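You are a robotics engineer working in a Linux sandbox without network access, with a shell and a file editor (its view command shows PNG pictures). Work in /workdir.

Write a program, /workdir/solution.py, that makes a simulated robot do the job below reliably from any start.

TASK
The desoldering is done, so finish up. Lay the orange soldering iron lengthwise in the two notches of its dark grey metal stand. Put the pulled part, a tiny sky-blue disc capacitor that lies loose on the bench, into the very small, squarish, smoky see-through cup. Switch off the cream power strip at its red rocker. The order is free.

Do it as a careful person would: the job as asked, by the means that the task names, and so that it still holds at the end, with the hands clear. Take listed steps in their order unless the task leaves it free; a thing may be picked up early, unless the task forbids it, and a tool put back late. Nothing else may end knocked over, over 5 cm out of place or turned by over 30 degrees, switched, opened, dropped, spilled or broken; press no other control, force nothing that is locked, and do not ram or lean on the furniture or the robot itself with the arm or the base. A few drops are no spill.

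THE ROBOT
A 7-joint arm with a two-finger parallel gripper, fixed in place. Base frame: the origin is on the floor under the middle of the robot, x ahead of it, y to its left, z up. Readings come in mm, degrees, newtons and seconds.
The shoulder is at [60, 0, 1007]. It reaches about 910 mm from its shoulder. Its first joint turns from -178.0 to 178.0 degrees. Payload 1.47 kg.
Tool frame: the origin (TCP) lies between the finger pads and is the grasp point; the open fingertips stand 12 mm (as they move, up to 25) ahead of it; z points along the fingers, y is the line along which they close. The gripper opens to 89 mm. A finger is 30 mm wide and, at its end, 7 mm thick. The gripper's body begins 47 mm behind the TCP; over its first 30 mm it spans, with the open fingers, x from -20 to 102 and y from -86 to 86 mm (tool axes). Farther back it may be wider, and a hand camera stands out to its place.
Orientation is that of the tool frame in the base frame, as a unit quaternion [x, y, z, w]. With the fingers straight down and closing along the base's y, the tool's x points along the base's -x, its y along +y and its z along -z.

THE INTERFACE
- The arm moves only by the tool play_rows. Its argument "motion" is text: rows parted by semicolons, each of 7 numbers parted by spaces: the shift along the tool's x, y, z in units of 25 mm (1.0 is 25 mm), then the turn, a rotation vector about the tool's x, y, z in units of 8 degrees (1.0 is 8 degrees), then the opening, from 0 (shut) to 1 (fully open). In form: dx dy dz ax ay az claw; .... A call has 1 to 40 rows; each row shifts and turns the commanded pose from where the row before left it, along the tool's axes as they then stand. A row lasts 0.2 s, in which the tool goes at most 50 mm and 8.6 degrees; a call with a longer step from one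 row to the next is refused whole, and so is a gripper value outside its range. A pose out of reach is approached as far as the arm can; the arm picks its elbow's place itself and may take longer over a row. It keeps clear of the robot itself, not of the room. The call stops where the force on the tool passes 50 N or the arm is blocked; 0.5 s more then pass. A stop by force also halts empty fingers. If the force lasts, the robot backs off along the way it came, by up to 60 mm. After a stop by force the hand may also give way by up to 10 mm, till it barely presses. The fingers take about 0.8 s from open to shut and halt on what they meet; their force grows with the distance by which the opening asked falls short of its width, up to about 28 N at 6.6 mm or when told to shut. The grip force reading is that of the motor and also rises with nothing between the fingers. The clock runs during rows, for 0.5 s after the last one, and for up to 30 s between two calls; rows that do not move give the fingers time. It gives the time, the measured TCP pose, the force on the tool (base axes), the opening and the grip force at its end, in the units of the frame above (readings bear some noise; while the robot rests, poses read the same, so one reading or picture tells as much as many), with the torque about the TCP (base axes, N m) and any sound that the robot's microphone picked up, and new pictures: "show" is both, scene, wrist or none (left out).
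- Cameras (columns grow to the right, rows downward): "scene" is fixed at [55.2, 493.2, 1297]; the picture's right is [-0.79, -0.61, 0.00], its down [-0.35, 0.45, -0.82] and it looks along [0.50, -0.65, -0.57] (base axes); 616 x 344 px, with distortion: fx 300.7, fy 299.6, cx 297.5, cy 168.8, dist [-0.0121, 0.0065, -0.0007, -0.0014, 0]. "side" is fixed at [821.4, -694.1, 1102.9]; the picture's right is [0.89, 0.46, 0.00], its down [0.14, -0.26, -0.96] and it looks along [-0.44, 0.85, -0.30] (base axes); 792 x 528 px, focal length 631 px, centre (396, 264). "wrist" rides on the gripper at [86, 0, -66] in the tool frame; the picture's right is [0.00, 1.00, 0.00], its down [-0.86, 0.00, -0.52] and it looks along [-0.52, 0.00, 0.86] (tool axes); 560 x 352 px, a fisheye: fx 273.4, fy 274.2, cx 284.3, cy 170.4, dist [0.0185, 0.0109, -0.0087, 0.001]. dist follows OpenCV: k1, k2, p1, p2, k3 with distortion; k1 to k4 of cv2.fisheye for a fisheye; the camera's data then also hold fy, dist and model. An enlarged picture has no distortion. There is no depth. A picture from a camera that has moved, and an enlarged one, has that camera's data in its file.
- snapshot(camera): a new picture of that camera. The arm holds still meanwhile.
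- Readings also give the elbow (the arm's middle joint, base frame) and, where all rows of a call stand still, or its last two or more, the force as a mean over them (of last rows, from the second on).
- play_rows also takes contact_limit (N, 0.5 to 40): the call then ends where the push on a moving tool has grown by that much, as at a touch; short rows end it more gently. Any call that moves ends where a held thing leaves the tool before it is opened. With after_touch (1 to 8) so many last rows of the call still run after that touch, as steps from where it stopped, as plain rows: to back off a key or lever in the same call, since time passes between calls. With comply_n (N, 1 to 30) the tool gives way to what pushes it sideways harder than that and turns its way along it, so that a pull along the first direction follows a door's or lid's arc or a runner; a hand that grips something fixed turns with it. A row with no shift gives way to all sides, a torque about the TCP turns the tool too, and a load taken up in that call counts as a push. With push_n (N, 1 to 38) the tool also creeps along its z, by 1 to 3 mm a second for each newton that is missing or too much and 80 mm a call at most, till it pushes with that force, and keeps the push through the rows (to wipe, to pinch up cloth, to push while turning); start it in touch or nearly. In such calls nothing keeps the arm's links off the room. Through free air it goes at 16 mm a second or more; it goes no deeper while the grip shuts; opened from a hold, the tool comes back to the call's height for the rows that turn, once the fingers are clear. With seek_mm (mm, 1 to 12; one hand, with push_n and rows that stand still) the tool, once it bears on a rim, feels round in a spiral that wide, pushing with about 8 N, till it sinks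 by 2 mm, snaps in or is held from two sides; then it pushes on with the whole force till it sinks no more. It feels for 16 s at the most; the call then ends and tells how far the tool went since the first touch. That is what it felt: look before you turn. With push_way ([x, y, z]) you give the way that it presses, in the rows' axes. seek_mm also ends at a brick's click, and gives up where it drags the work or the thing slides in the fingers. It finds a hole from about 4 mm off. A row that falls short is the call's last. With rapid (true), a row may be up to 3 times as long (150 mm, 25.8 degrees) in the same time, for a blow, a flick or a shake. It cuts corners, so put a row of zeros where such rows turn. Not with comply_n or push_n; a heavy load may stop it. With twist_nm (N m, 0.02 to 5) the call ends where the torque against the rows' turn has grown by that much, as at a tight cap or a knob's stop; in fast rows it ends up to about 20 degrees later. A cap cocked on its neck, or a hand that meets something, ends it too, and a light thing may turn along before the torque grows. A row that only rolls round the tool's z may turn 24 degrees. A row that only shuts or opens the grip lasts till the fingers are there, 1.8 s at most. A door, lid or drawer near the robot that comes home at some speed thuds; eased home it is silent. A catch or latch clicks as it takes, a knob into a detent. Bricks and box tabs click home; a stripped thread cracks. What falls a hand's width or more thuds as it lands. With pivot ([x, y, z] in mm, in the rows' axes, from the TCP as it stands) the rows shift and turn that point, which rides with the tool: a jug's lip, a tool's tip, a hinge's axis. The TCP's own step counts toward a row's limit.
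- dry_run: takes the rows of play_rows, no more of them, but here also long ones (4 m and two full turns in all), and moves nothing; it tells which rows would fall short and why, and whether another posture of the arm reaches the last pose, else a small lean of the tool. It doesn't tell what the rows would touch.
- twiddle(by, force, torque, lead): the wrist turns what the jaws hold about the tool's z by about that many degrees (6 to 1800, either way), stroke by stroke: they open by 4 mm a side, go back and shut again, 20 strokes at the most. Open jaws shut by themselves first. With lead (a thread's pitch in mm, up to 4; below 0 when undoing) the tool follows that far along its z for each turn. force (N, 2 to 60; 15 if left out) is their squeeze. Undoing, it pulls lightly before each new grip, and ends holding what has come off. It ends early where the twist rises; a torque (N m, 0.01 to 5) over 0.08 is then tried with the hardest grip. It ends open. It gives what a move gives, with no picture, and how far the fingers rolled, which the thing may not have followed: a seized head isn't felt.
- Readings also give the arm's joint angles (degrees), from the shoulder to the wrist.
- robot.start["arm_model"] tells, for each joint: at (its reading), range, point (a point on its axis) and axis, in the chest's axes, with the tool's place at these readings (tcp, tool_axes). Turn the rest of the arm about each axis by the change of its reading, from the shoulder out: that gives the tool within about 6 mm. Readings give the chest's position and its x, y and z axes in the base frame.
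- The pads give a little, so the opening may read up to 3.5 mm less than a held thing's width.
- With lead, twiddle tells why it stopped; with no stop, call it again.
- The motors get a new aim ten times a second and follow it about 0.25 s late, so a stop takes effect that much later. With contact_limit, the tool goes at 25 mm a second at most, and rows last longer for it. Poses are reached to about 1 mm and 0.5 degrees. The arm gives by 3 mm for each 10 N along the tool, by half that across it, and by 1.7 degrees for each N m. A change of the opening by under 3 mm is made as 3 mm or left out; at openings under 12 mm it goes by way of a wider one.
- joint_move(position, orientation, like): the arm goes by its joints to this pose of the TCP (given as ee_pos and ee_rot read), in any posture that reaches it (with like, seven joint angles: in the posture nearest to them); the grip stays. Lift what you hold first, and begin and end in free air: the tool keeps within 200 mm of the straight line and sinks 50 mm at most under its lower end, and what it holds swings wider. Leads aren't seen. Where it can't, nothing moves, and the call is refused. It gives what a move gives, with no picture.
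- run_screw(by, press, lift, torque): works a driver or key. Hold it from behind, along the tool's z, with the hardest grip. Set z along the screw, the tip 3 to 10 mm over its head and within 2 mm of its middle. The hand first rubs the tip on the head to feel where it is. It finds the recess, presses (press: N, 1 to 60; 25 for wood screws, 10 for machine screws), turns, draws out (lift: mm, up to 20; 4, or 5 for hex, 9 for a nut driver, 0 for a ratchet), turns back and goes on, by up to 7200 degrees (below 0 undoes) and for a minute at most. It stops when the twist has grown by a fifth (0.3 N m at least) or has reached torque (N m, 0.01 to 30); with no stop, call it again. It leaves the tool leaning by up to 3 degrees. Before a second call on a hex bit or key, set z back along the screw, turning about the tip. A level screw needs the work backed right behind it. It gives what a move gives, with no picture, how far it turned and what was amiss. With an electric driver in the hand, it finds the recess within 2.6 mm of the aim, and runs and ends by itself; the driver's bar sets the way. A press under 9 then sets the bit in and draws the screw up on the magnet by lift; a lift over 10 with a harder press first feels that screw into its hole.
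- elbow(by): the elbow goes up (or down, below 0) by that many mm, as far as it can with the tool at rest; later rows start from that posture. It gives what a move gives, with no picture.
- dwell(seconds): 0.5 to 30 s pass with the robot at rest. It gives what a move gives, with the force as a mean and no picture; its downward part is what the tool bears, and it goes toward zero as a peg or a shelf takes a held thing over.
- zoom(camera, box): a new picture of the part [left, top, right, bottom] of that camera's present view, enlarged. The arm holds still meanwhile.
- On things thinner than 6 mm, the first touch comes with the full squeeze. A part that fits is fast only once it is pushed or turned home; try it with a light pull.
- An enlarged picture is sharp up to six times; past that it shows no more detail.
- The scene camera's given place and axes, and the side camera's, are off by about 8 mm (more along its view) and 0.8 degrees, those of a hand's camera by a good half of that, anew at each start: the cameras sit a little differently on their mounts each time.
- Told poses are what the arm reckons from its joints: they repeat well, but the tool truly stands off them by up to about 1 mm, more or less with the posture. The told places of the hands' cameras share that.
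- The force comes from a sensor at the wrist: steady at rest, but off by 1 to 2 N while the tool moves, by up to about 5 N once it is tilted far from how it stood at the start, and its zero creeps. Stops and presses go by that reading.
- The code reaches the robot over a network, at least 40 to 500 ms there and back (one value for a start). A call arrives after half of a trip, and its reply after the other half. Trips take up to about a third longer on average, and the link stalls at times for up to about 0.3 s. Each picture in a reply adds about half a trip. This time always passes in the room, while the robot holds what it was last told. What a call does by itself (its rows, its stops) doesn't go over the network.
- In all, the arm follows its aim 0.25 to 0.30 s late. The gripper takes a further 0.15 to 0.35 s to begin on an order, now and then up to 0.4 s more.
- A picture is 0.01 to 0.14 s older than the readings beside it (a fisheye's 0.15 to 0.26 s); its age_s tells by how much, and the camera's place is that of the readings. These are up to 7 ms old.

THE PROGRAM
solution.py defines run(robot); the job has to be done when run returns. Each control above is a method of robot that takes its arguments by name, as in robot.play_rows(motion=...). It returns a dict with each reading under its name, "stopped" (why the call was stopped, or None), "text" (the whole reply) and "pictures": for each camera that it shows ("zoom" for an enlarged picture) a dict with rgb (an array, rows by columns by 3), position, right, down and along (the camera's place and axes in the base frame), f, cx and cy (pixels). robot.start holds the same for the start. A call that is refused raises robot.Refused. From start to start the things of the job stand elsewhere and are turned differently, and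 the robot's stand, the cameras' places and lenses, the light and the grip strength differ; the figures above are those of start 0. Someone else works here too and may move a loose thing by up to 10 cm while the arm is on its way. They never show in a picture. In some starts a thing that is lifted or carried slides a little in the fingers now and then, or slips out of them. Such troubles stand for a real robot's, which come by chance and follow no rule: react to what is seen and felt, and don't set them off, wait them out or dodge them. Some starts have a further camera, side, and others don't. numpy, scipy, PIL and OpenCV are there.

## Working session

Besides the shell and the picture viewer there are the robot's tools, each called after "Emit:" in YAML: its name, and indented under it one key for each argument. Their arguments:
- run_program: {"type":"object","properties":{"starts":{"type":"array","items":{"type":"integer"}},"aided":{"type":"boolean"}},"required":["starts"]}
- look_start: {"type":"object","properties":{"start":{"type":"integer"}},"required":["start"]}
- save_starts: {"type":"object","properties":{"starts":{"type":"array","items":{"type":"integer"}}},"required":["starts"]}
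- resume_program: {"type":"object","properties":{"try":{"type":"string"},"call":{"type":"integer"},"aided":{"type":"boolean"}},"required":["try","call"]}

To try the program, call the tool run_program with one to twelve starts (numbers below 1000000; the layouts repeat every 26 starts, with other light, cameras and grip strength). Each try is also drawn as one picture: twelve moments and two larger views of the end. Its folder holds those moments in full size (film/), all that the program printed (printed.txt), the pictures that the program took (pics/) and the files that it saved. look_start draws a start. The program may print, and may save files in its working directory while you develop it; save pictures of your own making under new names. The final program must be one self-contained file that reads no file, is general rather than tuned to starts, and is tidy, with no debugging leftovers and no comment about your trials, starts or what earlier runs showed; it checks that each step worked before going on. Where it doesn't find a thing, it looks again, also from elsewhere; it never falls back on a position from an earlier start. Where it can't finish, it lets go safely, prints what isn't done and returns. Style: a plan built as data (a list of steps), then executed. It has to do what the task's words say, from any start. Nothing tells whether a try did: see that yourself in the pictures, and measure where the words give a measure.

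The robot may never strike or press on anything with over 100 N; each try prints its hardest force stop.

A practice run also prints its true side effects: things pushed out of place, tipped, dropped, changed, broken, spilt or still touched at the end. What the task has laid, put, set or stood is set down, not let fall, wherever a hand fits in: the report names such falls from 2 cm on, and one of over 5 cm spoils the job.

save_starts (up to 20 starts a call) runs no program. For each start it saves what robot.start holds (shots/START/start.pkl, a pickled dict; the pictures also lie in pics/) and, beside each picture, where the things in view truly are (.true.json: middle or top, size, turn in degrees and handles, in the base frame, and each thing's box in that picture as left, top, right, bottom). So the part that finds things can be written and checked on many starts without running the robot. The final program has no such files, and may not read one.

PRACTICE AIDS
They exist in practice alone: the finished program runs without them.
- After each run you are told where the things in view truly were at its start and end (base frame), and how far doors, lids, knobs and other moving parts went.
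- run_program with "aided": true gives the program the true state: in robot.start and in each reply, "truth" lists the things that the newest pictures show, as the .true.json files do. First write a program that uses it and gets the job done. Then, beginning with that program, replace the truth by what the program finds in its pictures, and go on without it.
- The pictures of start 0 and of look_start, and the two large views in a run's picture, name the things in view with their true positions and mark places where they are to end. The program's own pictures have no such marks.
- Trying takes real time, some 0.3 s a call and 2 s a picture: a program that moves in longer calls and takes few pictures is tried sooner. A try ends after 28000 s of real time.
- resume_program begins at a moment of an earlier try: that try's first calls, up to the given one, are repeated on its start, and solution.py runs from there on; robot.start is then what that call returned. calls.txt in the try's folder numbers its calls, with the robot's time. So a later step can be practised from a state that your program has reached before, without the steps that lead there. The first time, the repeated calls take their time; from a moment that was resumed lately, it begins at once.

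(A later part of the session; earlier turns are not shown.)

```bash
cd /workdir && cut -c1-220 runs/019_start0/log.txt | grep -v "^  pic" | head -260
```

```text
STEP bench_is_known
CHECK bench_is_known False
STEP survey_bench
  1 joint 1 3.7 [435.6, -136.4, 1106.8] F [-0.1, 0.4, -0.2] w 88.8 J [-20, -39, 0, 140, -1, 48, 0] 
  3 joint 1 7.3 [445.9, 103.2, 1106.7] F [-0.3, 0.0, -0.4] w 88.8 J [15, -39, 0, 140, 0, 48, 0] 
  5 joint 1 10.0 [316.4, 306.2, 1106.4] F [0.4, 0.1, -0.3] w 88.8 J [49, -39, 1, 140, 1, 48, -1] 
  7 joint 1 12.6 [94.4, 397.7, 1106.7] F [0.0, 0.1, -0.4] w 88.8 J [83, -39, 1, 140, 2, 48, -1] 
STEP bench_is_known
CHECK bench_is_known True
STEP camera_is_calibrated
CHECK camera_is_calibrated False
STEP find_capacitor
  9 joint 1 19.5 [613.0, -63.5, 969.4] F [0.0, 0.1, -0.3] w 88.8 J [-1, 0, -6, 130, 0, 19, 0] 
  11 play_ 4 23.0 [613.0, -28.6, 842.4] F [-0.3, 0.3, 0.1] w 88.8 J [8, 16, -12, 128, -68, 15, 63] 
  13 play_ 6 26.1 [603.4, -104.5, 842.7] F [-0.1, -0.4, -0.2] w 88.8 J [-75, 31, 57, 134, -22, 3, 6] 
LOCATED the capacitor [648.4 -70.8 722.7] yaw 81.0 rise 0.0 score 0.58 pics 3 ERR [-0.1 -1.8  0.7] -3.0 0.0
STEP calibrate_on_capacitor
  15 play_ 8 29.6 [615.6, -48.1, 861.9] F [0.2, 0.2, -0.2] w 88.8 J [-1, 14, -2, 126, -52, 21, 80] 
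  17 play_ 1 31.8 [615.4, -47.5, 886.4] F [-0.3, 0.1, -0.1] w 88.8 J [-2, 11, 0, 126, -47, 24, 74] 
  18 joint 1 37.3 [545.1, -159.0, 887.1] F [-0.1, 0.2, -0.2] w 88.8 J [-28, 32, 1, 88, 19, 86, -146] 
  19 play_ 1 38.7 [544.2, -159.2, 862.2] F [-0.1, -0.2, -0.1] w 88.8 J [-28, 33, 1, 90, 19, 82, -147] 
  21 play_ 4 41.4 [664.0, -108.7, 862.4] F [0.2, -0.3, -0.2] w 88.8 J [-22, 55, 5, 52, 19, 93, -133] 
  23 play_ 7 44.8 [642.3, -109.6, 1072.9] F [0.7, -0.2, 0.0] w 88.8 J [-23, 30, 1, 62, 29, 96, -105] 
  25 joint 1 51.0 [653.3, -30.7, 1072.5] F [-0.5, 0.3, 0.1] w 88.8 J [11, 31, -3, 61, -28, 96, 105] 
  27 play_ 7 54.3 [672.9, -39.0, 861.9] F [-0.1, 0.8, -0.3] w 88.8 J [8, 56, -5, 52, -20, 94, 134] 
  29 play_ 4 57.0 [568.1, 38.7, 861.7] F [-0.4, -0.1, -0.1] w 88.8 J [15, 33, -3, 90, -19, 82, 146] 
  31 play_ 1 59.2 [567.6, 38.5, 886.4] F [-0.2, 0.1, 0.3] w 88.8 J [16, 31, -3, 89, -18, 85, 145] 
  32 joint 1 64.8 [601.8, -135.7, 887.6] F [-0.2, 0.3, -0.7] w 88.8 J [-27, 15, 2, 121, 68, 44, -77] 
  33 play_ 2 66.4 [601.3, -135.7, 832.3] F [0.2, 0.0, -0.8] w 88.8 J [-28, 22, 3, 121, 75, 42, -87] 
  35 play_ 11 71.2 [617.4, 3.0, 831.0] F [-0.3, 0.2, -0.3] w 88.8 J [81, 64, -71, 125, 38, 19, 10] 
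CAL [-1.06, -1.02, -0.5, -0.61, 0.24, 0.21] [647.  -70.1 722.4] [0.2 0.2 0.5 0.1 0.2 0.2 0.1 0.2 0.2]
STEP camera_is_calibrated
CHECK camera_is_calibrated True
STEP capacitor_is_in_cup
  37 play_ 3 75.9 [617.1, 3.1, 889.5] F [-0.4, 0.1, -0.4] w 88.8 J [85, 60, -79, 126, 34, 24, 8] 
  38 joint 1 79.5 [451.0, -246.8, 969.5] F [0.1, 0.2, -0.2] w 88.8 J [-31, -18, -1, 148, 0, 19, 0] 
  40 play_ 7 83.3 [466.9, -232.2, 860.0] F [-0.3, 0.2, -0.1] w 88.8 J [-62, 0, 34, 144, -61, 19, 89] 
LOCATED the cup [ 484.9 -269.3  720.4] yaw 37.6 rise 0.0 score 0.95 pics 2 ERR [ 0.2 -0.2  0.4] 89.6 0.0
CHECK capacitor_is_in_cup False
STEP find_capacitor
  43 play_ 2 86.7 [466.6, -232.6, 890.2] F [0.1, 0.1, -0.6] w 88.8 J [-60, -6, 33, 145, -46, 20, 76] 
  44 joint 1 89.4 [607.1, -65.0, 971.8] F [-0.1, -0.4, -0.4] w 88.8 J [-20, -2, 13, 131, 1, 20, -1] 
  46 play_ 4 92.2 [612.5, -28.4, 847.0] F [0.4, 0.0, -0.3] w 88.8 J [-7, 15, 4, 127, -73, 18, 66] 
  48 play_ 6 95.5 [602.6, -103.5, 846.3] F [0.4, -0.2, -0.2] w 88.8 J [-77, 32, 59, 133, -29, 4, 11] 
LOCATED the capacitor [647.  -70.4 723.3] yaw 81.0 rise 0.0 score 0.55 pics 3 ERR [ 0.1 -0.4  1.3] -3.0 0.0
STEP reach_over_capacitor
  50 play_ 2 97.7 [602.3, -102.7, 891.0] F [-0.2, 0.2, -1.1] w 88.8 J [-88, 30, 72, 133, -26, 11, 10] 
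  51 joint 1 100.9 [646.8, -70.7, 890.0] F [0.2, -0.2, -0.2] w 88.8 J [-8, 27, 1, 93, -1, 60, -88] 
  52 play_ 2 103.3 [647.9, -70.3, 847.2] F [-0.1, 0.5, -0.7] w 88.8 J [-8, 30, 1, 96, 0, 53, -88] 
  53 play_ 2 105.4 [647.2, -70.2, 801.8] F [0.0, 0.2, -0.4] w 28.8 J [-8, 34, 1, 98, -1, 48, -87] 
STEP pick_up_capacitor
  55 play_ 2 107.7 [647.7, -70.3, 773.2] F [0.0, -0.2, -0.1] w 28.8 J [-8, 37, 1, 98, -1, 44, -87] 
  56 play_ 5 109.7 [647.4, -70.2, 753.5] F [0.2, 0.2, 0.1] w 28.8 J [-8, 39, 1, 98, -1, 42, -87] 
  57 play_ 18 113.8 [648.0, -70.2, 745.0] F [-0.5, -0.1, 0.4] w 29.2 J [-8, 40, 1, 98, -1, 41, -87] ['stopped in row 15: the force on the tool changed by as much as was asked; the commanded po']
  58 play_ 1 115.8 [648.1, -70.2, 745.0] F [-0.4, 0.2, -0.1] w 28.8 J [-8, 40, 1, 98, -1, 41, -87] 
  59 play_ 1 117.6 [648.2, -70.2, 745.2] F [0.3, 0.0, 0.2] w 8.8 J [-8, 40, 1, 98, -1, 41, -87] 
  60 play_ 5 119.6 [647.9, -69.6, 814.6] F [0.4, 0.3, -0.3] w 8.8 J [-8, 33, 2, 97, -1, 49, -87] 
STEP carry_capacitor_to_cup
  61 play_ 12 123.1 [484.3, -268.1, 820.6] F [0.1, 0.1, 0.2] w 8.8 J [-29, 18, -3, 120, 1, 42, -114] 
  63 play_ 1 125.4 [484.5, -268.4, 820.2] F [0.2, 0.1, -0.3] w 8.8 J [-29, 18, -3, 120, 1, 42, -114] 
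  65 play_ 4 128.0 [483.9, -271.7, 775.9] F [0.4, -0.1, 0.2] w 8.8 J [-30, 23, -3, 121, 2, 36, -115] 
STEP let_capacitor_into_cup
  66 play_ 5 130.0 [483.7, -271.9, 765.8] F [0.1, -0.1, -0.5] w 8.8 J [-30, 25, -3, 121, 2, 34, -115] 
  67 play_ 1 131.7 [483.9, -271.9, 766.2] F [-0.2, 0.0, -0.2] w 22.1 J [-30, 25, -3, 121, 2, 34, -115] 
  68 play_ 3 133.3 [483.6, -271.5, 796.3] F [0.2, 0.0, -0.4] w 22.1 J [-30, 21, -3, 121, 1, 38, -115] 
  69 play_ 3 135.2 [483.8, -272.1, 855.3] F [0.4, 0.0, -0.4] w 22.1 J [-30, 14, -3, 118, 1, 47, -114] 
  70 play_ 1 137.6 [483.8, -272.1, 854.9] F [0.4, 0.0, -0.3] w 88.3 J [-30, 14, -3, 118, 1, 47, -114] 
STEP capacitor_is_in_cup
  71 play_ 2 139.0 [483.3, -271.5, 889.6] F [0.2, 0.5, -0.4] w 88.3 J [-30, 11, -3, 117, 1, 52, -114] 
  72 joint 1 142.5 [451.1, -247.4, 970.0] F [0.3, 0.2, -0.7] w 88.3 J [-34, -18, 2, 148, 1, 19, 0] 
  74 play_ 7 146.1 [467.0, -232.7, 860.1] F [0.4, 0.2, 0.0] w 88.3 J [-66, 0, 37, 143, -61, 19, 88] 
LOCATED the cup [ 485.2 -268.9  720.4] yaw 38.0 rise 0.0 score 0.95 pics 2 ERR [0.  0.2 0.4] 90.0 0.0
CHECK capacitor_is_in_cup True
STEP strip_is_off
  77 play_ 2 149.4 [466.6, -232.8, 890.5] F [-0.2, 0.5, -0.3] w 88.3 J [-64, -6, 36, 145, -45, 20, 75] 
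  78 joint 1 152.1 [730.1, 85.1, 1005.2] F [0.3, 0.1, -0.1] w 88.3 J [7, 19, 1, 99, 0, 31, 0] 
  80 play_ 4 155.0 [731.3, 96.8, 875.0] F [0.3, 0.3, -0.7] w 88.3 J [20, 30, -12, 105, -12, 16, 29] 
  82 play_ 4 158.3 [735.7, 121.3, 872.7] F [0.4, 0.3, -0.3] w 88.3 J [26, 34, -16, 98, -23, 25, 22] 
  84 play_ 6 161.4 [727.8, 52.2, 866.5] F [0.1, 0.3, -0.5] w 88.3 J [-29, 34, 35, 110, 11, 8, -17] 
LOCATED the strip's rocker [772.4  90.7 755.8] yaw -5.7 rise -10.8 score 0.00 pics 4 ERR [-0.8  0.7  0.7] 0.1 -12.0
CHECK strip_is_off False
STEP touch_rocker
  86 play_ 5 165.0 [767.2, 91.7, 866.0] F [-0.3, 0.2, -0.4] w 88.3 J [8, 40, 0, 83, -8, 38, 19] 
  87 play_ 1 167.3 [767.3, 91.3, 865.1] F [0.2, 0.2, 0.0] w 0.0 J [8, 41, 0, 83, -8, 37, 19] 
  88 play_ 3 169.1 [767.1, 91.8, 814.9] F [0.4, 0.2, -0.9] w 0.0 J [9, 45, -1, 84, -8, 32, 20] 
  89 play_ 1 170.5 [767.9, 90.7, 816.3] F [0.4, 0.2, -0.7] w 0.0 J [9, 45, -1, 84, -8, 32, 20] 
  90 play_ 5 172.5 [767.9, 90.9, 795.9] F [0.2, 0.4, -0.1] w 0.0 J [9, 47, -1, 84, -8, 30, 20] 
  91 play_ 20 176.9 [768.6, 91.2, 784.6] F [0.3, 0.0, 0.1] w 0.0 J [9, 48, -1, 83, -8, 29, 21] ['stopped in row 17: the force on the tool changed by as much as was asked; the commanded po']
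STEP press_rocker
  92 play_ 2 178.4 [765.9, 91.3, 780.4] F [0.4, -0.1, 0.4] w 0.0 J [9, 48, -1, 84, -8, 29, 21] ['heard: click']
  93 play_ 3 180.0 [766.2, 91.4, 810.4] F [0.1, 0.1, -0.7] w 0.0 J [9, 45, -1, 84, -8, 32, 20] 
  94 play_ 2 181.4 [766.7, 91.1, 855.4] F [-0.2, 0.1, -0.6] w 0.0 J [8, 41, 0, 83, -8, 37, 19] 
  95 play_ 1 183.6 [767.0, 91.4, 855.5] F [-0.1, 0.3, -0.8] w 88.8 J [9, 41, 0, 83, -8, 37, 19] 
STEP strip_is_off
  96 play_ 5 185.8 [731.7, 85.8, 1005.4] F [-0.3, 0.4, -0.1] w 88.8 J [2, 19, 6, 98, -4, 32, 2] 
  98 play_ 4 188.7 [731.1, 96.7, 874.4] F [0.2, 0.7, -0.5] w 88.8 J [16, 30, -8, 104, -17, 17, 33] 
  100 play_ 4 191.8 [733.8, 120.9, 872.6] F [0.1, 0.2, -0.4] w 88.8 J [22, 33, -11, 98, -28, 26, 25] 
  102 play_ 6 195.0 [726.0, 50.5, 867.4] F [0.0, -0.4, -0.7] w 88.8 J [-32, 35, 38, 111, 5, 7, -13] 
LOCATED the strip's rocker [770.3  90.8 755.3] yaw -5.6 rise 13.7 score 0.00 pics 4 ERR [-0.7  0.8  0.4] 0.2 12.0
CHECK strip_is_off True
STEP iron_is_in_stand
  104 play_ 1 200.0 [725.2, 51.0, 889.9] F [0.7, 0.0, -0.7] w 88.8 J [-33, 32, 39, 111, 6, 10, -13] 
  105 joint 1 203.1 [361.8, 113.9, 969.9] F [0.1, 0.2, -0.1] w 88.8 J [35, -41, 2, 158, -34, 55, 84] 
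  107 play_ 4 206.3 [369.1, 124.4, 960.0] F [-0.1, 0.0, -0.4] w 88.8 J [31, -31, 8, 151, -32, 59, 99] 
LOCATED the iron's stand [396.7  94.7 720.4] yaw 95.7 rise 0.0 score 0.86 pics 2 ERR [-1.3 -0.6  0.4] -0.3 0.0
  109 joint 1 213.0 [590.3, 288.7, 985.6] F [0.0, 0.3, -0.5] w 88.8 J [29, 7, 0, 118, 0, 24, 0] 
  111 play_ 11 217.7 [520.7, 298.1, 934.8] F [-0.4, -0.1, -0.3] w 88.8 J [49, 6, -6, 126, -69, 41, 116] 
  113 play_ 12 221.9 [651.0, 256.3, 955.8] F [0.0, -0.1, -0.3] w 88.8 J [13, 23, 9, 94, 9, 47, -8] 
LOCATED the iron [625.4 304.7 738.6] yaw 84.3 rise 2.0 score 0.00 pics 3 ERR [ 0.7 -0.3  2.6] 0.3 0.0
CHECK iron_is_in_stand False
STEP plan_carry
CARRY -1 Pose(pos=array([623.5, 284.8, 751.4]), heading=264.3353668096501, lean=array([0., 0., 0.])) 25 roll 11 top 863
STEP reach_over_iron
  115 joint 1 225.9 [623.6, 284.6, 889.7] F [-0.1, 0.2, -0.2] w 88.8 J [26, 36, 1, 80, -1, 64, -57] 
  116 play_ 1 227.2 [623.5, 284.7, 867.7] F [-0.1, 0.4, 0.1] w 88.8 J [26, 37, 1, 82, -1, 61, -57] 
STEP pick_up_iron
  118 play_ 5 230.0 [623.0, 285.3, 816.8] F [0.3, 0.0, 0.2] w 54.8 J [26, 40, 1, 84, -1, 55, -57] 
  119 play_ 13 233.6 [623.2, 285.6, 751.6] F [-0.1, 0.0, -0.2] w 54.8 J [26, 47, 2, 85, -2, 48, -56] 
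  120 play_ 1 236.1 [623.2, 285.6, 751.9] F [-0.1, 0.0, 0.0] w 27.1 J [26, 47, 2, 85, -2, 48, -56] 
  121 play_ 8 239.0 [623.4, 285.4, 838.3] F [0.1, 0.1, -1.4] w 27.1 J [25, 39, 2, 84, -2, 58, -56] 
STEP carry_iron_to_stand
  122 play_ 25 245.2 [483.9, 71.1, 861.2] F [0.0, 0.4, -1.2] w 27.1 J [11, 1, -1, 134, 0, 44, -86] 
STEP lower_iron_into_notches
  124 play_ 9 249.4 [400.0, 64.0, 835.8] F [0.3, 0.6, -1.4] w 27.1 J [11, -11, 0, 152, 0, 38, -85] 
AHEAD 18.0 [ 18.   -0.6 -15.8]
  126 play_ 3 251.8 [399.9, 65.2, 816.0] F [-0.1, -0.2, -1.3] w 27.1 J [11, -7, 0, 153, 0, 34, -85] 
  127 play_ 32 257.3 [399.6, 65.8, 785.4] F [-0.3, 0.5, 0.0] w 27.1 J [11, -2, 0, 154, 0, 27, -84] ['stopped in row 22: the force on the tool changed by as much as was asked; the commanded po']
STEP let_go_of_iron
  128 play_ 1 259.3 [399.6, 65.8, 785.4] F [0.1, 0.2, 0.1] w 30.4 J [11, -2, 0, 154, 0, 27, -84] 
  129 play_ 1 261.0 [399.6, 65.8, 785.4] F [0.3, 0.3, 0.0] w 33.1 J [11, -2, 0, 154, 0, 27, -84] 
  130 play_ 1 262.8 [399.6, 65.8, 785.4] F [0.0, 0.3, 0.2] w 36.4 J [11, -2, 0, 154, 0, 27, -84] 
  131 play_ 1 264.6 [399.6, 65.8, 785.4] F [0.2, 0.1, -0.1] w 39.1 J [11, -2, 0, 154, 0, 27, -84] 
  132 play_ 1 266.5 [399.6, 65.8, 785.4] F [0.3, 0.1, 0.1] w 49.2 J [11, -2, 0, 154, 0, 27, -84] 
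  133 play_ 3 268.3 [399.7, 65.3, 815.7] F [0.0, 0.0, -0.1] w 49.2 J [11, -7, 0, 154, 0, 34, -84] 
  134 play_ 2 269.8 [399.0, 65.5, 855.6] F [0.0, 0.0, -0.2] w 49.2 J [11, -14, 0, 152, 0, 42, -84] 
  135 play_ 1 271.6 [399.2, 65.5, 855.4] F [-0.1, 0.0, -0.6] w 88.8 J [11, -14, 0, 151, 0, 42, -84] 
STEP iron_is_in_stand
  136 play_ 2 273.1 [399.3, 65.4, 890.0] F [0.1, -0.3, -0.1] w 88.8 J [11, -18, 0, 149, 0, 49, -84] 
  137 joint 1 277.7 [361.6, 114.1, 970.2] F [0.0, 0.1, -0.3] w 88.8 J [35, -42, 2, 158, -34, 55, 84] 
  139 play_ 4 280.9 [369.2, 126.3, 959.3] F [0.2, 0.2, -0.2] w 88.8 J [31, -31, 9, 151, -32, 59, 99] 
LOCATED the iron's stand [396.7  95.3 720.4] yaw 95.7 rise 0.0 score 0.73 pics 2 ERR [-0.7  0.4  0.4] -0.3 0.0
  141 play_ 3 283.6 [365.9, 88.8, 969.4] F [0.2, 0.3, -0.3] w 88.8 J [32, -42, 1, 159, -34, 56, 84] 
  143 play_ 9 287.6 [329.3, 99.7, 944.2] F [-0.1, 0.4, 0.1] w 88.8 J [23, -36, 22, 157, -27, 64, 138] 
  145 joint 1 292.6 [426.6, 63.6, 957.4] F [-0.1, -0.3, -0.3] w 88.8 J [9, -29, 0, 150, 3, 45, -3] 
LOCATED the iron [398.   84.9 769.8] yaw 95.4 rise -0.0 score 0.00 pics 3 ERR [ 0.9 -0.1  1.8] -0.6 0.0
CHECK iron_is_in_stand True
STEP capacitor_is_in_cup
  147 joint 1 295.7 [450.6, -247.6, 969.8] F [0.2, 0.2, 0.0] w 88.8 J [-31, -18, -1, 148, 0, 19, 0] 
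  149 play_ 7 299.3 [467.0, -232.6, 860.0] F [0.2, 0.6, 0.4] w 88.8 J [-62, 0, 33, 143, -61, 19, 89] 
LOCATED the cup [ 485.4 -269.   720.4] yaw 37.8 rise 0.0 score 0.95 pics 2 ERR [0.3 0.3 0.4] 89.8 0.0
CHECK capacitor_is_in_cup True
STEP strip_is_off
  152 play_ 2 302.3 [466.9, -232.7, 890.4] F [-0.3, 0.4, -0.4] w 88.8 J [-60, -6, 32, 144, -46, 20, 76] 
  153 joint 1 305.1 [730.6, 85.4, 1005.2] F [-0.2, -0.2, -0.3] w 88.8 J [7, 19, 0, 99, 0, 31, 0] 
  155 play_ 4 308.6 [730.7, 96.4, 874.7] F [0.3, 0.1, -0.3] w 88.8 J [20, 30, -13, 104, -12, 16, 29] 
  157 play_ 4 312.3 [733.3, 121.3, 872.6] F [0.1, -0.2, -0.1] w 88.8 J [26, 34, -16, 98, -23, 25, 22] 
  159 play_ 6 316.3 [725.9, 53.8, 866.6] F [0.4, 0.2, -0.6] w 88.8 J [-29, 34, 35, 111, 11, 7, -17] 
LOCATED the strip's rocker [770.2  90.7 755.9] yaw -5.5 rise 13.4 score 0.00 pics 4 ERR [-0.7  0.6  1. ] 0.2 12.0
CHECK strip_is_off True
STEP iron_is_in_stand
  161 play_ 1 319.7 [725.8, 52.1, 889.8] F [0.3, 0.4, -0.5] w 88.8 J [-30, 31, 36, 110, 11, 10, -16] 
  162 joint 1 322.9 [361.2, 114.8, 969.8] F [-0.4, 0.2, -0.2] w 88.8 J [35, -41, 2, 158, -34, 55, 84] 
  164 play_ 4 326.0 [369.6, 125.0, 959.6] F [0.3, 0.0, -0.1] w 88.8 J [31, -31, 8, 151, -32, 59, 99] 
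LOCATED the iron's stand [397.1  95.4 720.4] yaw 95.6 rise 0.0 score 0.73 pics 2 ERR [-0.7 -0.1  0.4] -0.4 0.0
  166 play_ 6 329.1 [358.6, 96.1, 1019.3] F [0.0, 0.0, -0.1] w 88.8 J [39, -53, -5, 158, -33, 59, 64] 
  168 play_ 13 334.1 [328.7, 98.1, 944.6] F [0.0, 0.3, 0.0] w 88.8 J [20, -37, 24, 157, -25, 63, 136] 
  170 joint 1 338.9 [425.7, 62.0, 957.3] F [0.0, -0.1, -0.3] w 88.8 J [9, -29, 0, 150, 3, 45, -4] 
LOCATED the iron [397.9  85.1 769.5] yaw 95.4 rise 0.0 score 0.00 pics 3 ERR [ 1.1 -0.1  1.5] -0.6 0.0
CHECK iron_is_in_stand True
PRINT The capacitor is in the cup, the strip is off and the iron lies in its stand.
  172 joint 1 342.5 [797.9, 155.8, 996.9] F [-0.1, -0.1, -0.5] w 88.8 J [11, 36, 2, 75, -2, 39, 1] 
  174 joint 1 345.6 [544.1, 85.6, 1110.1] F [0.6, -0.4, -0.2] w 88.8 J [8, -20, 1, 126, 1, 43, -1] 
SHIFTS [] cap [ 6.  2. -4.] iron [-0.   0.3  0. ] 0.0 tilt 2 sw -12.0 pics 63 calls 175 t 345.6 cpu 22
```

View /workdir/runs/019_start0/film.png

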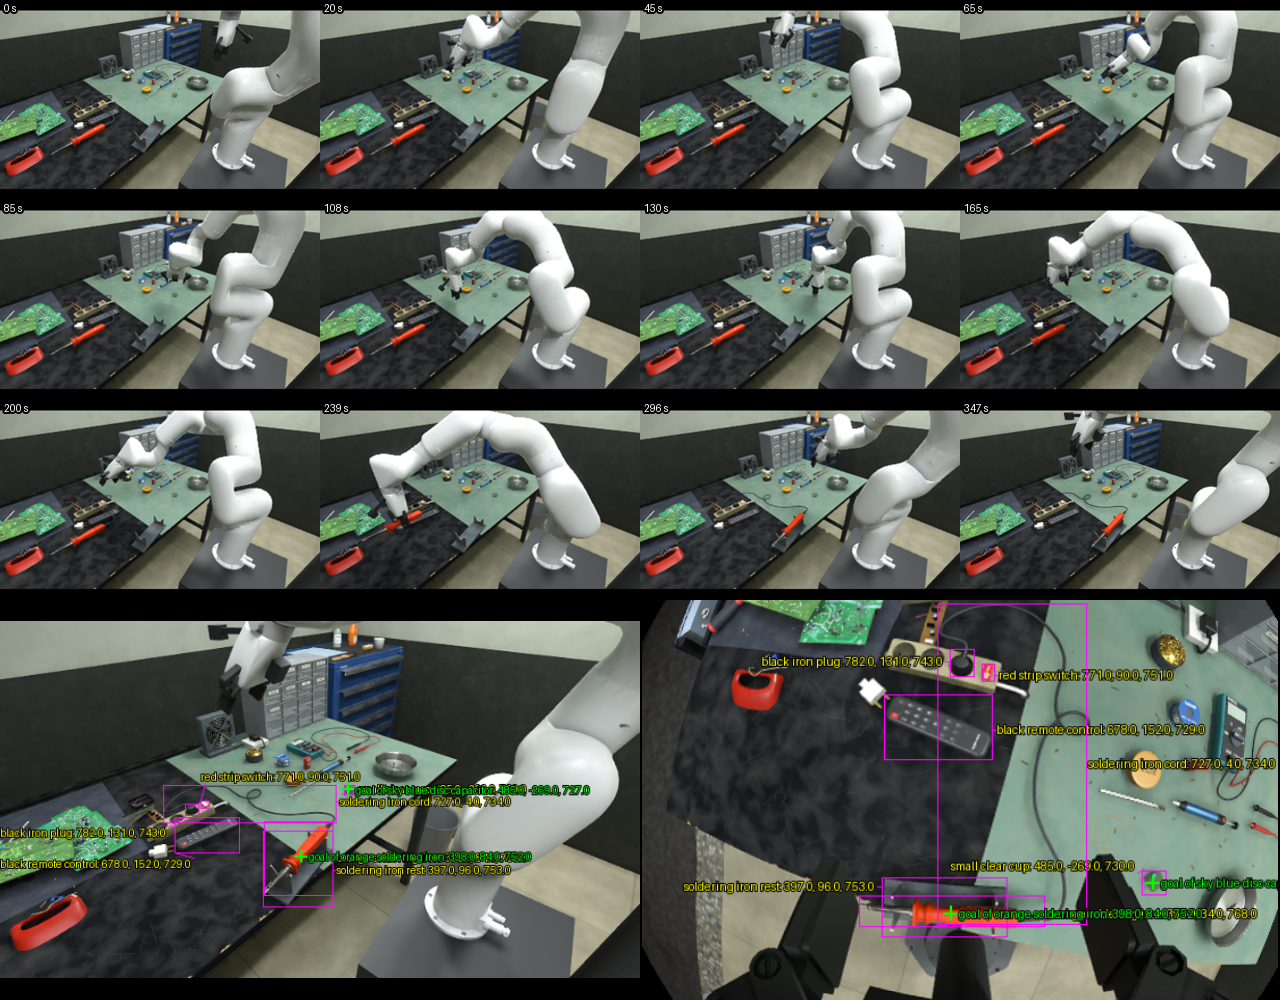

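Emit:
run_program:
  starts: [1,2,3,4,5,6,7,8]
  aided: true

```text
start 1: the program ran to its end; ended at 781 s after 602 calls; force stops 0; side effects: none; picture: runs/020_start1/film.png
truly, at the start (base frame, mm): orange soldering iron middle [533.0, 351.0, 736.0], turned -91.0 degrees; iron rest top [400.0, 426.0, 752.0], turned 17.0 degrees; sky blue disc capacitor middle [587.0, -16.0, 722.0], turned -91.0 degrees; small clear cup middle [435.0, 48.0, 730.0], turned 106.0 degrees; red strip switch middle [698.0, 151.0, 751.0], turned to 12.0 degrees (shut -12.0, open 12.0); small flux brush middle [571.0, -150.0, 724.0], turned -89.0 degrees; flux tin lid middle [625.0, -151.0, 739.0], turned -91.0 degrees; tin of flux paste middle [625.0, -151.0, 730.0], turned -91.0 degrees; blue solder sucker middle [587.0, -304.0, 730.0], turned -91.0 degrees; block battery middle [663.0, -261.0, 744.0], turned -81.0 degrees
truly, at the end (base frame, mm): orange soldering iron middle [400.0, 426.0, 768.0], turned -73.0 degrees; iron rest top [400.0, 426.0, 752.0], turned 17.0 degrees; sky blue disc capacitor middle [434.0, 50.0, 726.0], turned -85.0 degrees; small clear cup middle [435.0, 48.0, 730.0], turned 106.0 degrees; red strip switch middle [698.0, 151.0, 751.0], turned to 12.0 degrees (shut -12.0, open 12.0); black remote control middle [598.0, 205.0, 729.0], turned -9.0 degrees; cut-off white plug middle [628.0, 324.0, 727.0], turned -119.0 degrees; black iron plug middle [704.0, 193.0, 743.0], turned -91.0 degrees; soldering iron rest middle [397.0, 438.0, 753.0], turned 17.0 degrees; soldering iron cord middle [730.0, 194.0, 742.0]
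truly, parts that move: red strip switch turns from -12 (shut) to 12 (open) degrees: 12 at the start, 12 to 12 on the way, 12 at the end; multimeter dial turns from 0 (shut) to 180 (open) degrees: 0 at the start, 0 to 0 on the way, 0 at the end; solder sucker plunger slides from 0 (shut) to 36 (open) mm: -0 at the start, -0 to -0 on the way, -0 at the end; solder sucker release button slides from 0 (shut) to 3 (open) mm: -0 at the start, -0 to -0 on the way, -0 at the end
Setback while trying to switch off the power strip: the strip's rocker was not found
Setback while trying to switch off the power strip: the strip's rocker was not found
Setback while trying to switch off the power strip: the strip's rocker was not found
Setback while trying to switch off the power strip: the strip's rocker was not found
Setback while trying to switch off the power strip: the strip's rocker was not found
Not done: switch off the power strip.

start 2: the program ran to its end; ended at 1094 s after 529 calls; force stops 0; side effects: none; picture: runs/020_start2/film.png
truly, at the start (base frame, mm): orange soldering iron middle [314.0, 417.0, 736.0], turned 54.0 degrees; iron rest top [307.0, 656.0, 752.0], turned -3.0 degrees; sky blue disc capacitor middle [524.0, 125.0, 722.0], turned -88.0 degrees; small clear cup middle [401.0, 86.0, 730.0], turned 44.0 degrees; red strip switch middle [628.0, 297.0, 751.0], turned to 12.0 degrees (shut -12.0, open 12.0); black remote control middle [526.0, 346.0, 729.0], turned -6.0 degrees; black iron plug middle [632.0, 339.0, 743.0], turned -88.0 degrees; soldering iron cord middle [653.0, 365.0, 736.0]; cut-off white plug middle [550.0, 467.0, 727.0], turned -116.0 degrees
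truly, at the end (base frame, mm): orange soldering iron middle [309.0, 418.0, 736.0], turned 55.0 degrees; iron rest top [307.0, 656.0, 752.0], turned -3.0 degrees; sky blue disc capacitor middle [397.0, 86.0, 729.0], turned -57.0 degrees; small clear cup middle [401.0, 86.0, 730.0], turned 44.0 degrees; red strip switch middle [627.0, 297.0, 751.0], turned to -12.0 degrees (shut -12.0, open 12.0); cut-off white plug middle [550.0, 467.0, 727.0], turned -116.0 degrees; black remote control middle [526.0, 346.0, 729.0], turned -6.0 degrees; black iron plug middle [632.0, 339.0, 743.0], turned -88.0 degrees; soldering iron cord middle [646.0, 368.0, 736.0]
truly, parts that move: red strip switch turns from -12 (shut) to 12 (open) degrees: 12 at the start, -12 to 12 on the way, -12 at the end; solder sucker plunger slides from 0 (shut) to 36 (open) mm: -0 at the start, -0 to -0 on the way, -0 at the end; multimeter dial turns from 0 (shut) to 180 (open) degrees: 0 at the start, 0 to 0 on the way, 0 at the end; solder sucker release button slides from 0 (shut) to 3 (open) mm: -0 at the start, -0 to -0 on the way, -0 at the end
Setback while trying to lay the iron in its stand: the arm fell short of a pose
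Setback while trying to lay the iron in its stand: the arm fell short of a pose
Setback while trying to lay the iron in its stand: the arm fell short of a pose
Setback while trying to lay the iron in its stand: the arm fell short of a pose
Setback while trying to lay the iron in its stand: the arm fell short of a pose
Setback while trying to lay the iron in its stand: the arm fell short of a pose
Setback while trying to lay the iron in its stand: the arm fell short of a pose
Setback while trying to lay the iron in its stand: the arm fell short of a pose
Setback while trying to lay the iron in its stand: the arm fell short of a pose
Setback while trying to lay the iron in its stand: the arm fell short of a pose
Setback while trying to lay the iron in its stand: the arm fell short of a pose
Setback while trying to lay the iron in its stand: the arm fell short of a pose
Not done: lay the iron in its stand.

start 3: the program ran to its end; ended at 270 s after 177 calls; force stops 0; side effects: none; picture: runs/020_start3/film.png
truly, at the start (base frame, mm): orange soldering iron middle [488.0, 385.0, 736.0], turned -84.0 degrees; iron rest top [337.0, 317.0, 752.0], turned 168.0 degrees; sky blue disc capacitor middle [588.0, 27.0, 722.0], turned -83.0 degrees; small clear cup middle [506.0, -46.0, 730.0], turned 51.0 degrees; red strip switch middle [677.0, 207.0, 751.0], turned to 12.0 degrees (shut -12.0, open 12.0); small flux brush middle [590.0, -108.0, 724.0], turned -81.0 degrees; flux tin lid middle [643.0, -101.0, 739.0], turned -83.0 degrees; tin of flux paste middle [643.0, -101.0, 730.0], turned -83.0 degrees; blue solder sucker middle [626.0, -258.0, 730.0], turned -83.0 degrees
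truly, at the end (base frame, mm): orange soldering iron middle [335.0, 314.0, 771.0], turned 76.0 degrees; iron rest top [337.0, 317.0, 752.0], turned 168.0 degrees; sky blue disc capacitor middle [505.0, -48.0, 726.0], turned -80.0 degrees; small clear cup middle [506.0, -46.0, 730.0], turned 51.0 degrees; red strip switch middle [676.0, 207.0, 751.0], turned to -12.0 degrees (shut -12.0, open 12.0); black remote control middle [571.0, 248.0, 729.0], turned -1.0 degrees; soldering iron rest middle [334.0, 305.0, 753.0], turned 168.0 degrees; black iron plug middle [677.0, 249.0, 743.0], turned -83.0 degrees; cut-off white plug middle [586.0, 370.0, 727.0], turned -111.0 degrees; soldering iron cord middle [676.0, 336.0, 741.0]
truly, parts that move: red strip switch turns from -12 (shut) to 12 (open) degrees: 12 at the start, -12 to 12 on the way, -12 at the end; multimeter dial turns from 0 (shut) to 180 (open) degrees: 0 at the start, 0 to 0 on the way, 0 at the end; solder sucker plunger slides from 0 (shut) to 36 (open) mm: -0 at the start, -0 to -0 on the way, -0 at the end; solder sucker release button slides from 0 (shut) to 3 (open) mm: -0 at the start, -0 to -0 on the way, -0 at the end
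The capacitor is in the cup, the strip is off and the iron lies in its stand.

start 4: the program ran to its end; ended at 316 s after 176 calls; force stops 0; side effects: none; picture: runs/020_start4/film.png
truly, at the start (base frame, mm): orange soldering iron middle [466.0, 592.0, 738.0], turned -172.0 degrees; iron rest top [382.0, 383.0, 752.0], turned -25.0 degrees; sky blue disc capacitor middle [628.0, 136.0, 722.0], turned -87.0 degrees; small clear cup middle [415.0, -9.0, 730.0], turned 108.0 degrees; red strip switch middle [728.0, 310.0, 751.0], turned to 12.0 degrees (shut -12.0, open 12.0); small flux brush middle [621.0, 1.0, 724.0], turned -85.0 degrees; flux tin lid middle [674.0, 4.0, 739.0], turned -87.0 degrees; tin of flux paste middle [674.0, 4.0, 730.0], turned -87.0 degrees; blue solder sucker middle [647.0, -151.0, 730.0], turned -87.0 degrees; block battery middle [719.0, -104.0, 744.0], turned -77.0 degrees; steel parts dish middle [480.0, -325.0, 741.0], turned -87.0 degrees; solder sucker plunger middle [652.0, -260.0, 730.0], slid to -0.0 (shut 0.0, open 36.0); blackened glass fuse middle [490.0, -335.0, 737.0], turned -57.0 degrees; reel of solder wire middle [803.0, -48.0, 737.0], turned -87.0 degrees
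truly, at the end (base frame, mm): orange soldering iron middle [383.0, 384.0, 768.0], turned -116.0 degrees; iron rest top [382.0, 383.0, 752.0], turned -25.0 degrees; sky blue disc capacitor middle [414.0, -10.0, 726.0], turned -86.0 degrees; small clear cup middle [415.0, -9.0, 730.0], turned 108.0 degrees; red strip switch middle [727.0, 310.0, 751.0], turned to -12.0 degrees (shut -12.0, open 12.0); soldering iron cord middle [556.0, 447.0, 738.0]; black remote control middle [625.0, 357.0, 729.0], turned -5.0 degrees; soldering iron rest middle [387.0, 394.0, 753.0], turned -25.0 degrees; black iron plug middle [731.0, 352.0, 743.0], turned -87.0 degrees; cut-off white plug middle [648.0, 479.0, 727.0], turned -115.0 degrees
truly, parts that move: red strip switch turns from -12 (shut) to 12 (open) degrees: 12 at the start, -12 to 12 on the way, -12 at the end; solder sucker plunger slides from 0 (shut) to 36 (open) mm: -0 at the start, -0 to -0 on the way, -0 at the end; solder sucker release button slides from 0 (shut) to 3 (open) mm: -0 at the start, -0 to -0 on the way, -0 at the end; multimeter dial turns from 0 (shut) to 180 (open) degrees: 0 at the start, 0 to 0 on the way, 0 at the end
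The capacitor is in the cup, the strip is off and the iron lies in its stand.

start 5: the program ran to its end; ended at 374 s after 240 calls; force stops 0; side effects: none; picture: runs/020_start5/film.png
truly, at the start (base frame, mm): orange soldering iron middle [585.0, 323.0, 736.0], turned -88.0 degrees; iron rest top [474.0, 397.0, 752.0], turned 152.0 degrees; sky blue disc capacitor middle [651.0, -54.0, 722.0], turned -93.0 degrees; small clear cup middle [450.0, -212.0, 730.0], turned -110.0 degrees; red strip switch middle [768.0, 109.0, 751.0], turned to 12.0 degrees (shut -12.0, open 12.0); black remote control middle [671.0, 167.0, 729.0], turned -11.0 degrees; small flux brush middle [631.0, -187.0, 724.0], turned -91.0 degrees; flux tin lid middle [684.0, -189.0, 739.0], turned -93.0 degrees; tin of flux paste middle [684.0, -189.0, 730.0], turned -93.0 degrees; black iron plug middle [776.0, 151.0, 743.0], turned -93.0 degrees
truly, at the end (base frame, mm): orange soldering iron middle [476.0, 395.0, 769.0], turned 59.0 degrees; iron rest top [476.0, 396.0, 752.0], turned 150.0 degrees; sky blue disc capacitor middle [453.0, -216.0, 726.0], turned -95.0 degrees; small clear cup middle [450.0, -212.0, 730.0], turned -110.0 degrees; red strip switch middle [767.0, 109.0, 751.0], turned to -12.0 degrees (shut -12.0, open 12.0); black remote control middle [671.0, 167.0, 729.0], turned -11.0 degrees; cut-off white plug middle [705.0, 285.0, 727.0], turned -121.0 degrees; soldering iron cord middle [775.0, 282.0, 749.0]; black iron plug middle [776.0, 151.0, 743.0], turned -93.0 degrees; soldering iron rest middle [470.0, 386.0, 753.0], turned 150.0 degrees
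truly, parts that move: red strip switch turns from -12 (shut) to 12 (open) degrees: 12 at the start, -12 to 12 on the way, -12 at the end; solder sucker release button slides from 0 (shut) to 3 (open) mm: -0 at the start, -0 to -0 on the way, -0 at the end; solder sucker plunger slides from 0 (shut) to 36 (open) mm: -0 at the start, -0 to -0 on the way, -0 at the end; multimeter dial turns from 0 (shut) to 180 (open) degrees: 0 at the start, 0 to 0 on the way, 0 at the end
The capacitor is in the cup, the strip is off and the iron lies in its stand.

start 6: the program ran to its end; ended at 379 s after 258 calls; force stops 0; side effects: none; picture: runs/020_start6/film.png
truly, at the start (base frame, mm): orange soldering iron middle [418.0, 375.0, 737.0], turned -177.0 degrees; iron rest top [452.0, 152.0, 752.0], turned 13.0 degrees; sky blue disc capacitor middle [639.0, -57.0, 722.0], turned -87.0 degrees; small clear cup middle [471.0, -16.0, 730.0], turned -28.0 degrees; red strip switch middle [738.0, 118.0, 751.0], turned to 12.0 degrees (shut -12.0, open 12.0); small flux brush middle [633.0, -192.0, 724.0], turned -85.0 degrees; flux tin lid middle [687.0, -188.0, 739.0], turned -87.0 degrees; tin of flux paste middle [687.0, -188.0, 730.0], turned -87.0 degrees; blue solder sucker middle [661.0, -343.0, 730.0], turned -87.0 degrees; block battery middle [733.0, -296.0, 744.0], turned -77.0 degrees; steel parts dish middle [496.0, -520.0, 741.0], turned -87.0 degrees; blackened glass fuse middle [506.0, -529.0, 737.0], turned -57.0 degrees; solder sucker plunger middle [667.0, -453.0, 730.0], slid to -0.0 (shut 0.0, open 36.0)
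truly, at the end (base frame, mm): orange soldering iron middle [452.0, 154.0, 768.0], turned -77.0 degrees; iron rest top [452.0, 152.0, 752.0], turned 13.0 degrees; sky blue disc capacitor middle [472.0, -15.0, 728.0], turned -83.0 degrees; small clear cup middle [470.0, -16.0, 732.0], turned -28.0 degrees; red strip switch middle [737.0, 118.0, 751.0], turned to -12.0 degrees (shut -12.0, open 12.0); soldering iron cord middle [623.0, 209.0, 740.0]; black remote control middle [634.0, 164.0, 729.0], turned -5.0 degrees; soldering iron rest middle [449.0, 164.0, 753.0], turned 13.0 degrees; black iron plug middle [740.0, 160.0, 743.0], turned -87.0 degrees; cut-off white plug middle [664.0, 281.0, 727.0], turned -108.0 degrees
truly, parts that move: red strip switch turns from -12 (shut) to 12 (open) degrees: 12 at the start, -12 to 12 on the way, -12 at the end; solder sucker plunger slides from 0 (shut) to 36 (open) mm: -0 at the start, -0 to -0 on the way, -0 at the end; multimeter dial turns from 0 (shut) to 180 (open) degrees: 0 at the start, 0 to 0 on the way, 0 at the end; solder sucker release button slides from 0 (shut) to 3 (open) mm: -0 at the start, -0 to -0 on the way, -0 at the end
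Setback while trying to put the capacitor into the cup: the cup was not found
The capacitor is in the cup, the strip is off and the iron lies in its stand.

start 7: the program ran to its end; ended at 358 s after 252 calls; force stops 0; side effects: none; picture: runs/020_start7/film.png
truly, at the start (base frame, mm): orange soldering iron middle [498.0, 486.0, 738.0], turned -172.0 degrees; iron rest top [382.0, 218.0, 752.0], turned 169.0 degrees; sky blue disc capacitor middle [630.0, 35.0, 722.0], turned -85.0 degrees; small clear cup middle [571.0, 23.0, 730.0], turned -16.0 degrees; red strip switch middle [723.0, 212.0, 751.0], turned to 12.0 degrees (shut -12.0, open 12.0); small flux brush middle [627.0, -100.0, 724.0], turned -83.0 degrees; flux tin lid middle [681.0, -95.0, 739.0], turned -85.0 degrees; blue solder sucker middle [659.0, -251.0, 730.0], turned -85.0 degrees; tin of flux paste middle [681.0, -95.0, 730.0], turned -85.0 degrees; block battery middle [730.0, -201.0, 744.0], turned -75.0 degrees; steel parts dish middle [499.0, -431.0, 741.0], turned -85.0 degrees; blackened glass fuse middle [509.0, -441.0, 737.0], turned -55.0 degrees
truly, at the end (base frame, mm): orange soldering iron middle [382.0, 218.0, 768.0], turned 81.0 degrees; iron rest top [382.0, 218.0, 752.0], turned 170.0 degrees; sky blue disc capacitor middle [572.0, 24.0, 728.0], turned -176.0 degrees; small clear cup middle [571.0, 23.0, 730.0], turned -15.0 degrees; red strip switch middle [722.0, 212.0, 751.0], turned to -11.8 degrees (shut -12.0, open 12.0); black remote control middle [619.0, 256.0, 729.0], turned -3.0 degrees; soldering iron rest middle [380.0, 206.0, 753.0], turned 170.0 degrees; soldering iron cord middle [675.0, 302.0, 743.0]; black iron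 plug middle [725.0, 255.0, 743.0], turned -85.0 degrees; cut-off white plug middle [639.0, 377.0, 727.0], turned -110.0 degrees
truly, parts that move: red strip switch turns from -12 (shut) to 12 (open) degrees: 12 at the start, -11.8 to 12 on the way, -11.8 at the end; multimeter dial turns from 0 (shut) to 180 (open) degrees: 0 at the start, 0 to 0 on the way, 0 at the end; solder sucker plunger slides from 0 (shut) to 36 (open) mm: -0 at the start, -0 to -0 on the way, -0 at the end; solder sucker release button slides from 0 (shut) to 3 (open) mm: -0 at the start, -0 to -0 on the way, -0 at the end
Setback while trying to put the capacitor into the cup: stopped in row 4: the held thing left the tool; the commanded pose is now the measured one
Setback while trying to lay the iron in its stand: the iron's stand was not found
The capacitor is in the cup, the strip is off and the iron lies in its stand.

start 8: the program ran to its end; ended at 351 s after 248 calls; force stops 0; side effects: none; picture: runs/020_start8/film.png
truly, at the start (base frame, mm): orange soldering iron middle [564.0, 348.0, 736.0], turned 88.0 degrees; iron rest top [465.0, 298.0, 752.0], turned -12.0 degrees; sky blue disc capacitor middle [641.0, 15.0, 722.0], turned -93.0 degrees; small clear cup middle [514.0, 65.0, 730.0], turned -125.0 degrees; red strip switch middle [758.0, 177.0, 751.0], turned to 12.0 degrees (shut -12.0, open 12.0); small flux brush middle [619.0, -119.0, 724.0], turned -91.0 degrees; flux tin lid middle [673.0, -121.0, 739.0], turned -93.0 degrees; tin of flux paste middle [673.0, -121.0, 730.0], turned -93.0 degrees
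truly, at the end (base frame, mm): orange soldering iron middle [465.0, 299.0, 768.0], turned -101.0 degrees; iron rest top [465.0, 298.0, 752.0], turned -11.0 degrees; sky blue disc capacitor middle [514.0, 67.0, 726.0], turned -89.0 degrees; small clear cup middle [513.0, 66.0, 730.0], turned -125.0 degrees; red strip switch middle [757.0, 177.0, 751.0], turned to -12.0 degrees (shut -12.0, open 12.0); black remote control middle [661.0, 235.0, 729.0], turned -11.0 degrees; black iron plug middle [766.0, 218.0, 743.0], turned -93.0 degrees; soldering iron rest middle [468.0, 310.0, 753.0], turned -11.0 degrees; soldering iron cord middle [758.0, 203.0, 745.0]; cut-off white plug middle [696.0, 353.0, 727.0], turned -121.0 degrees
truly, parts that move: red strip switch turns from -12 (shut) to 12 (open) degrees: 12 at the start, -12 to 12 on the way, -12 at the end; multimeter dial turns from 0 (shut) to 180 (open) degrees: 0 at the start, 0 to 0 on the way, 0 at the end; solder sucker plunger slides from 0 (shut) to 36 (open) mm: -0 at the start, -0 to -0 on the way, -0 at the end; solder sucker release button slides from 0 (shut) to 3 (open) mm: -0 at the start, -0 to -0 on the way, -0 at the end
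The capacitor is in the cup, the strip is off and the iron lies in its stand.
```

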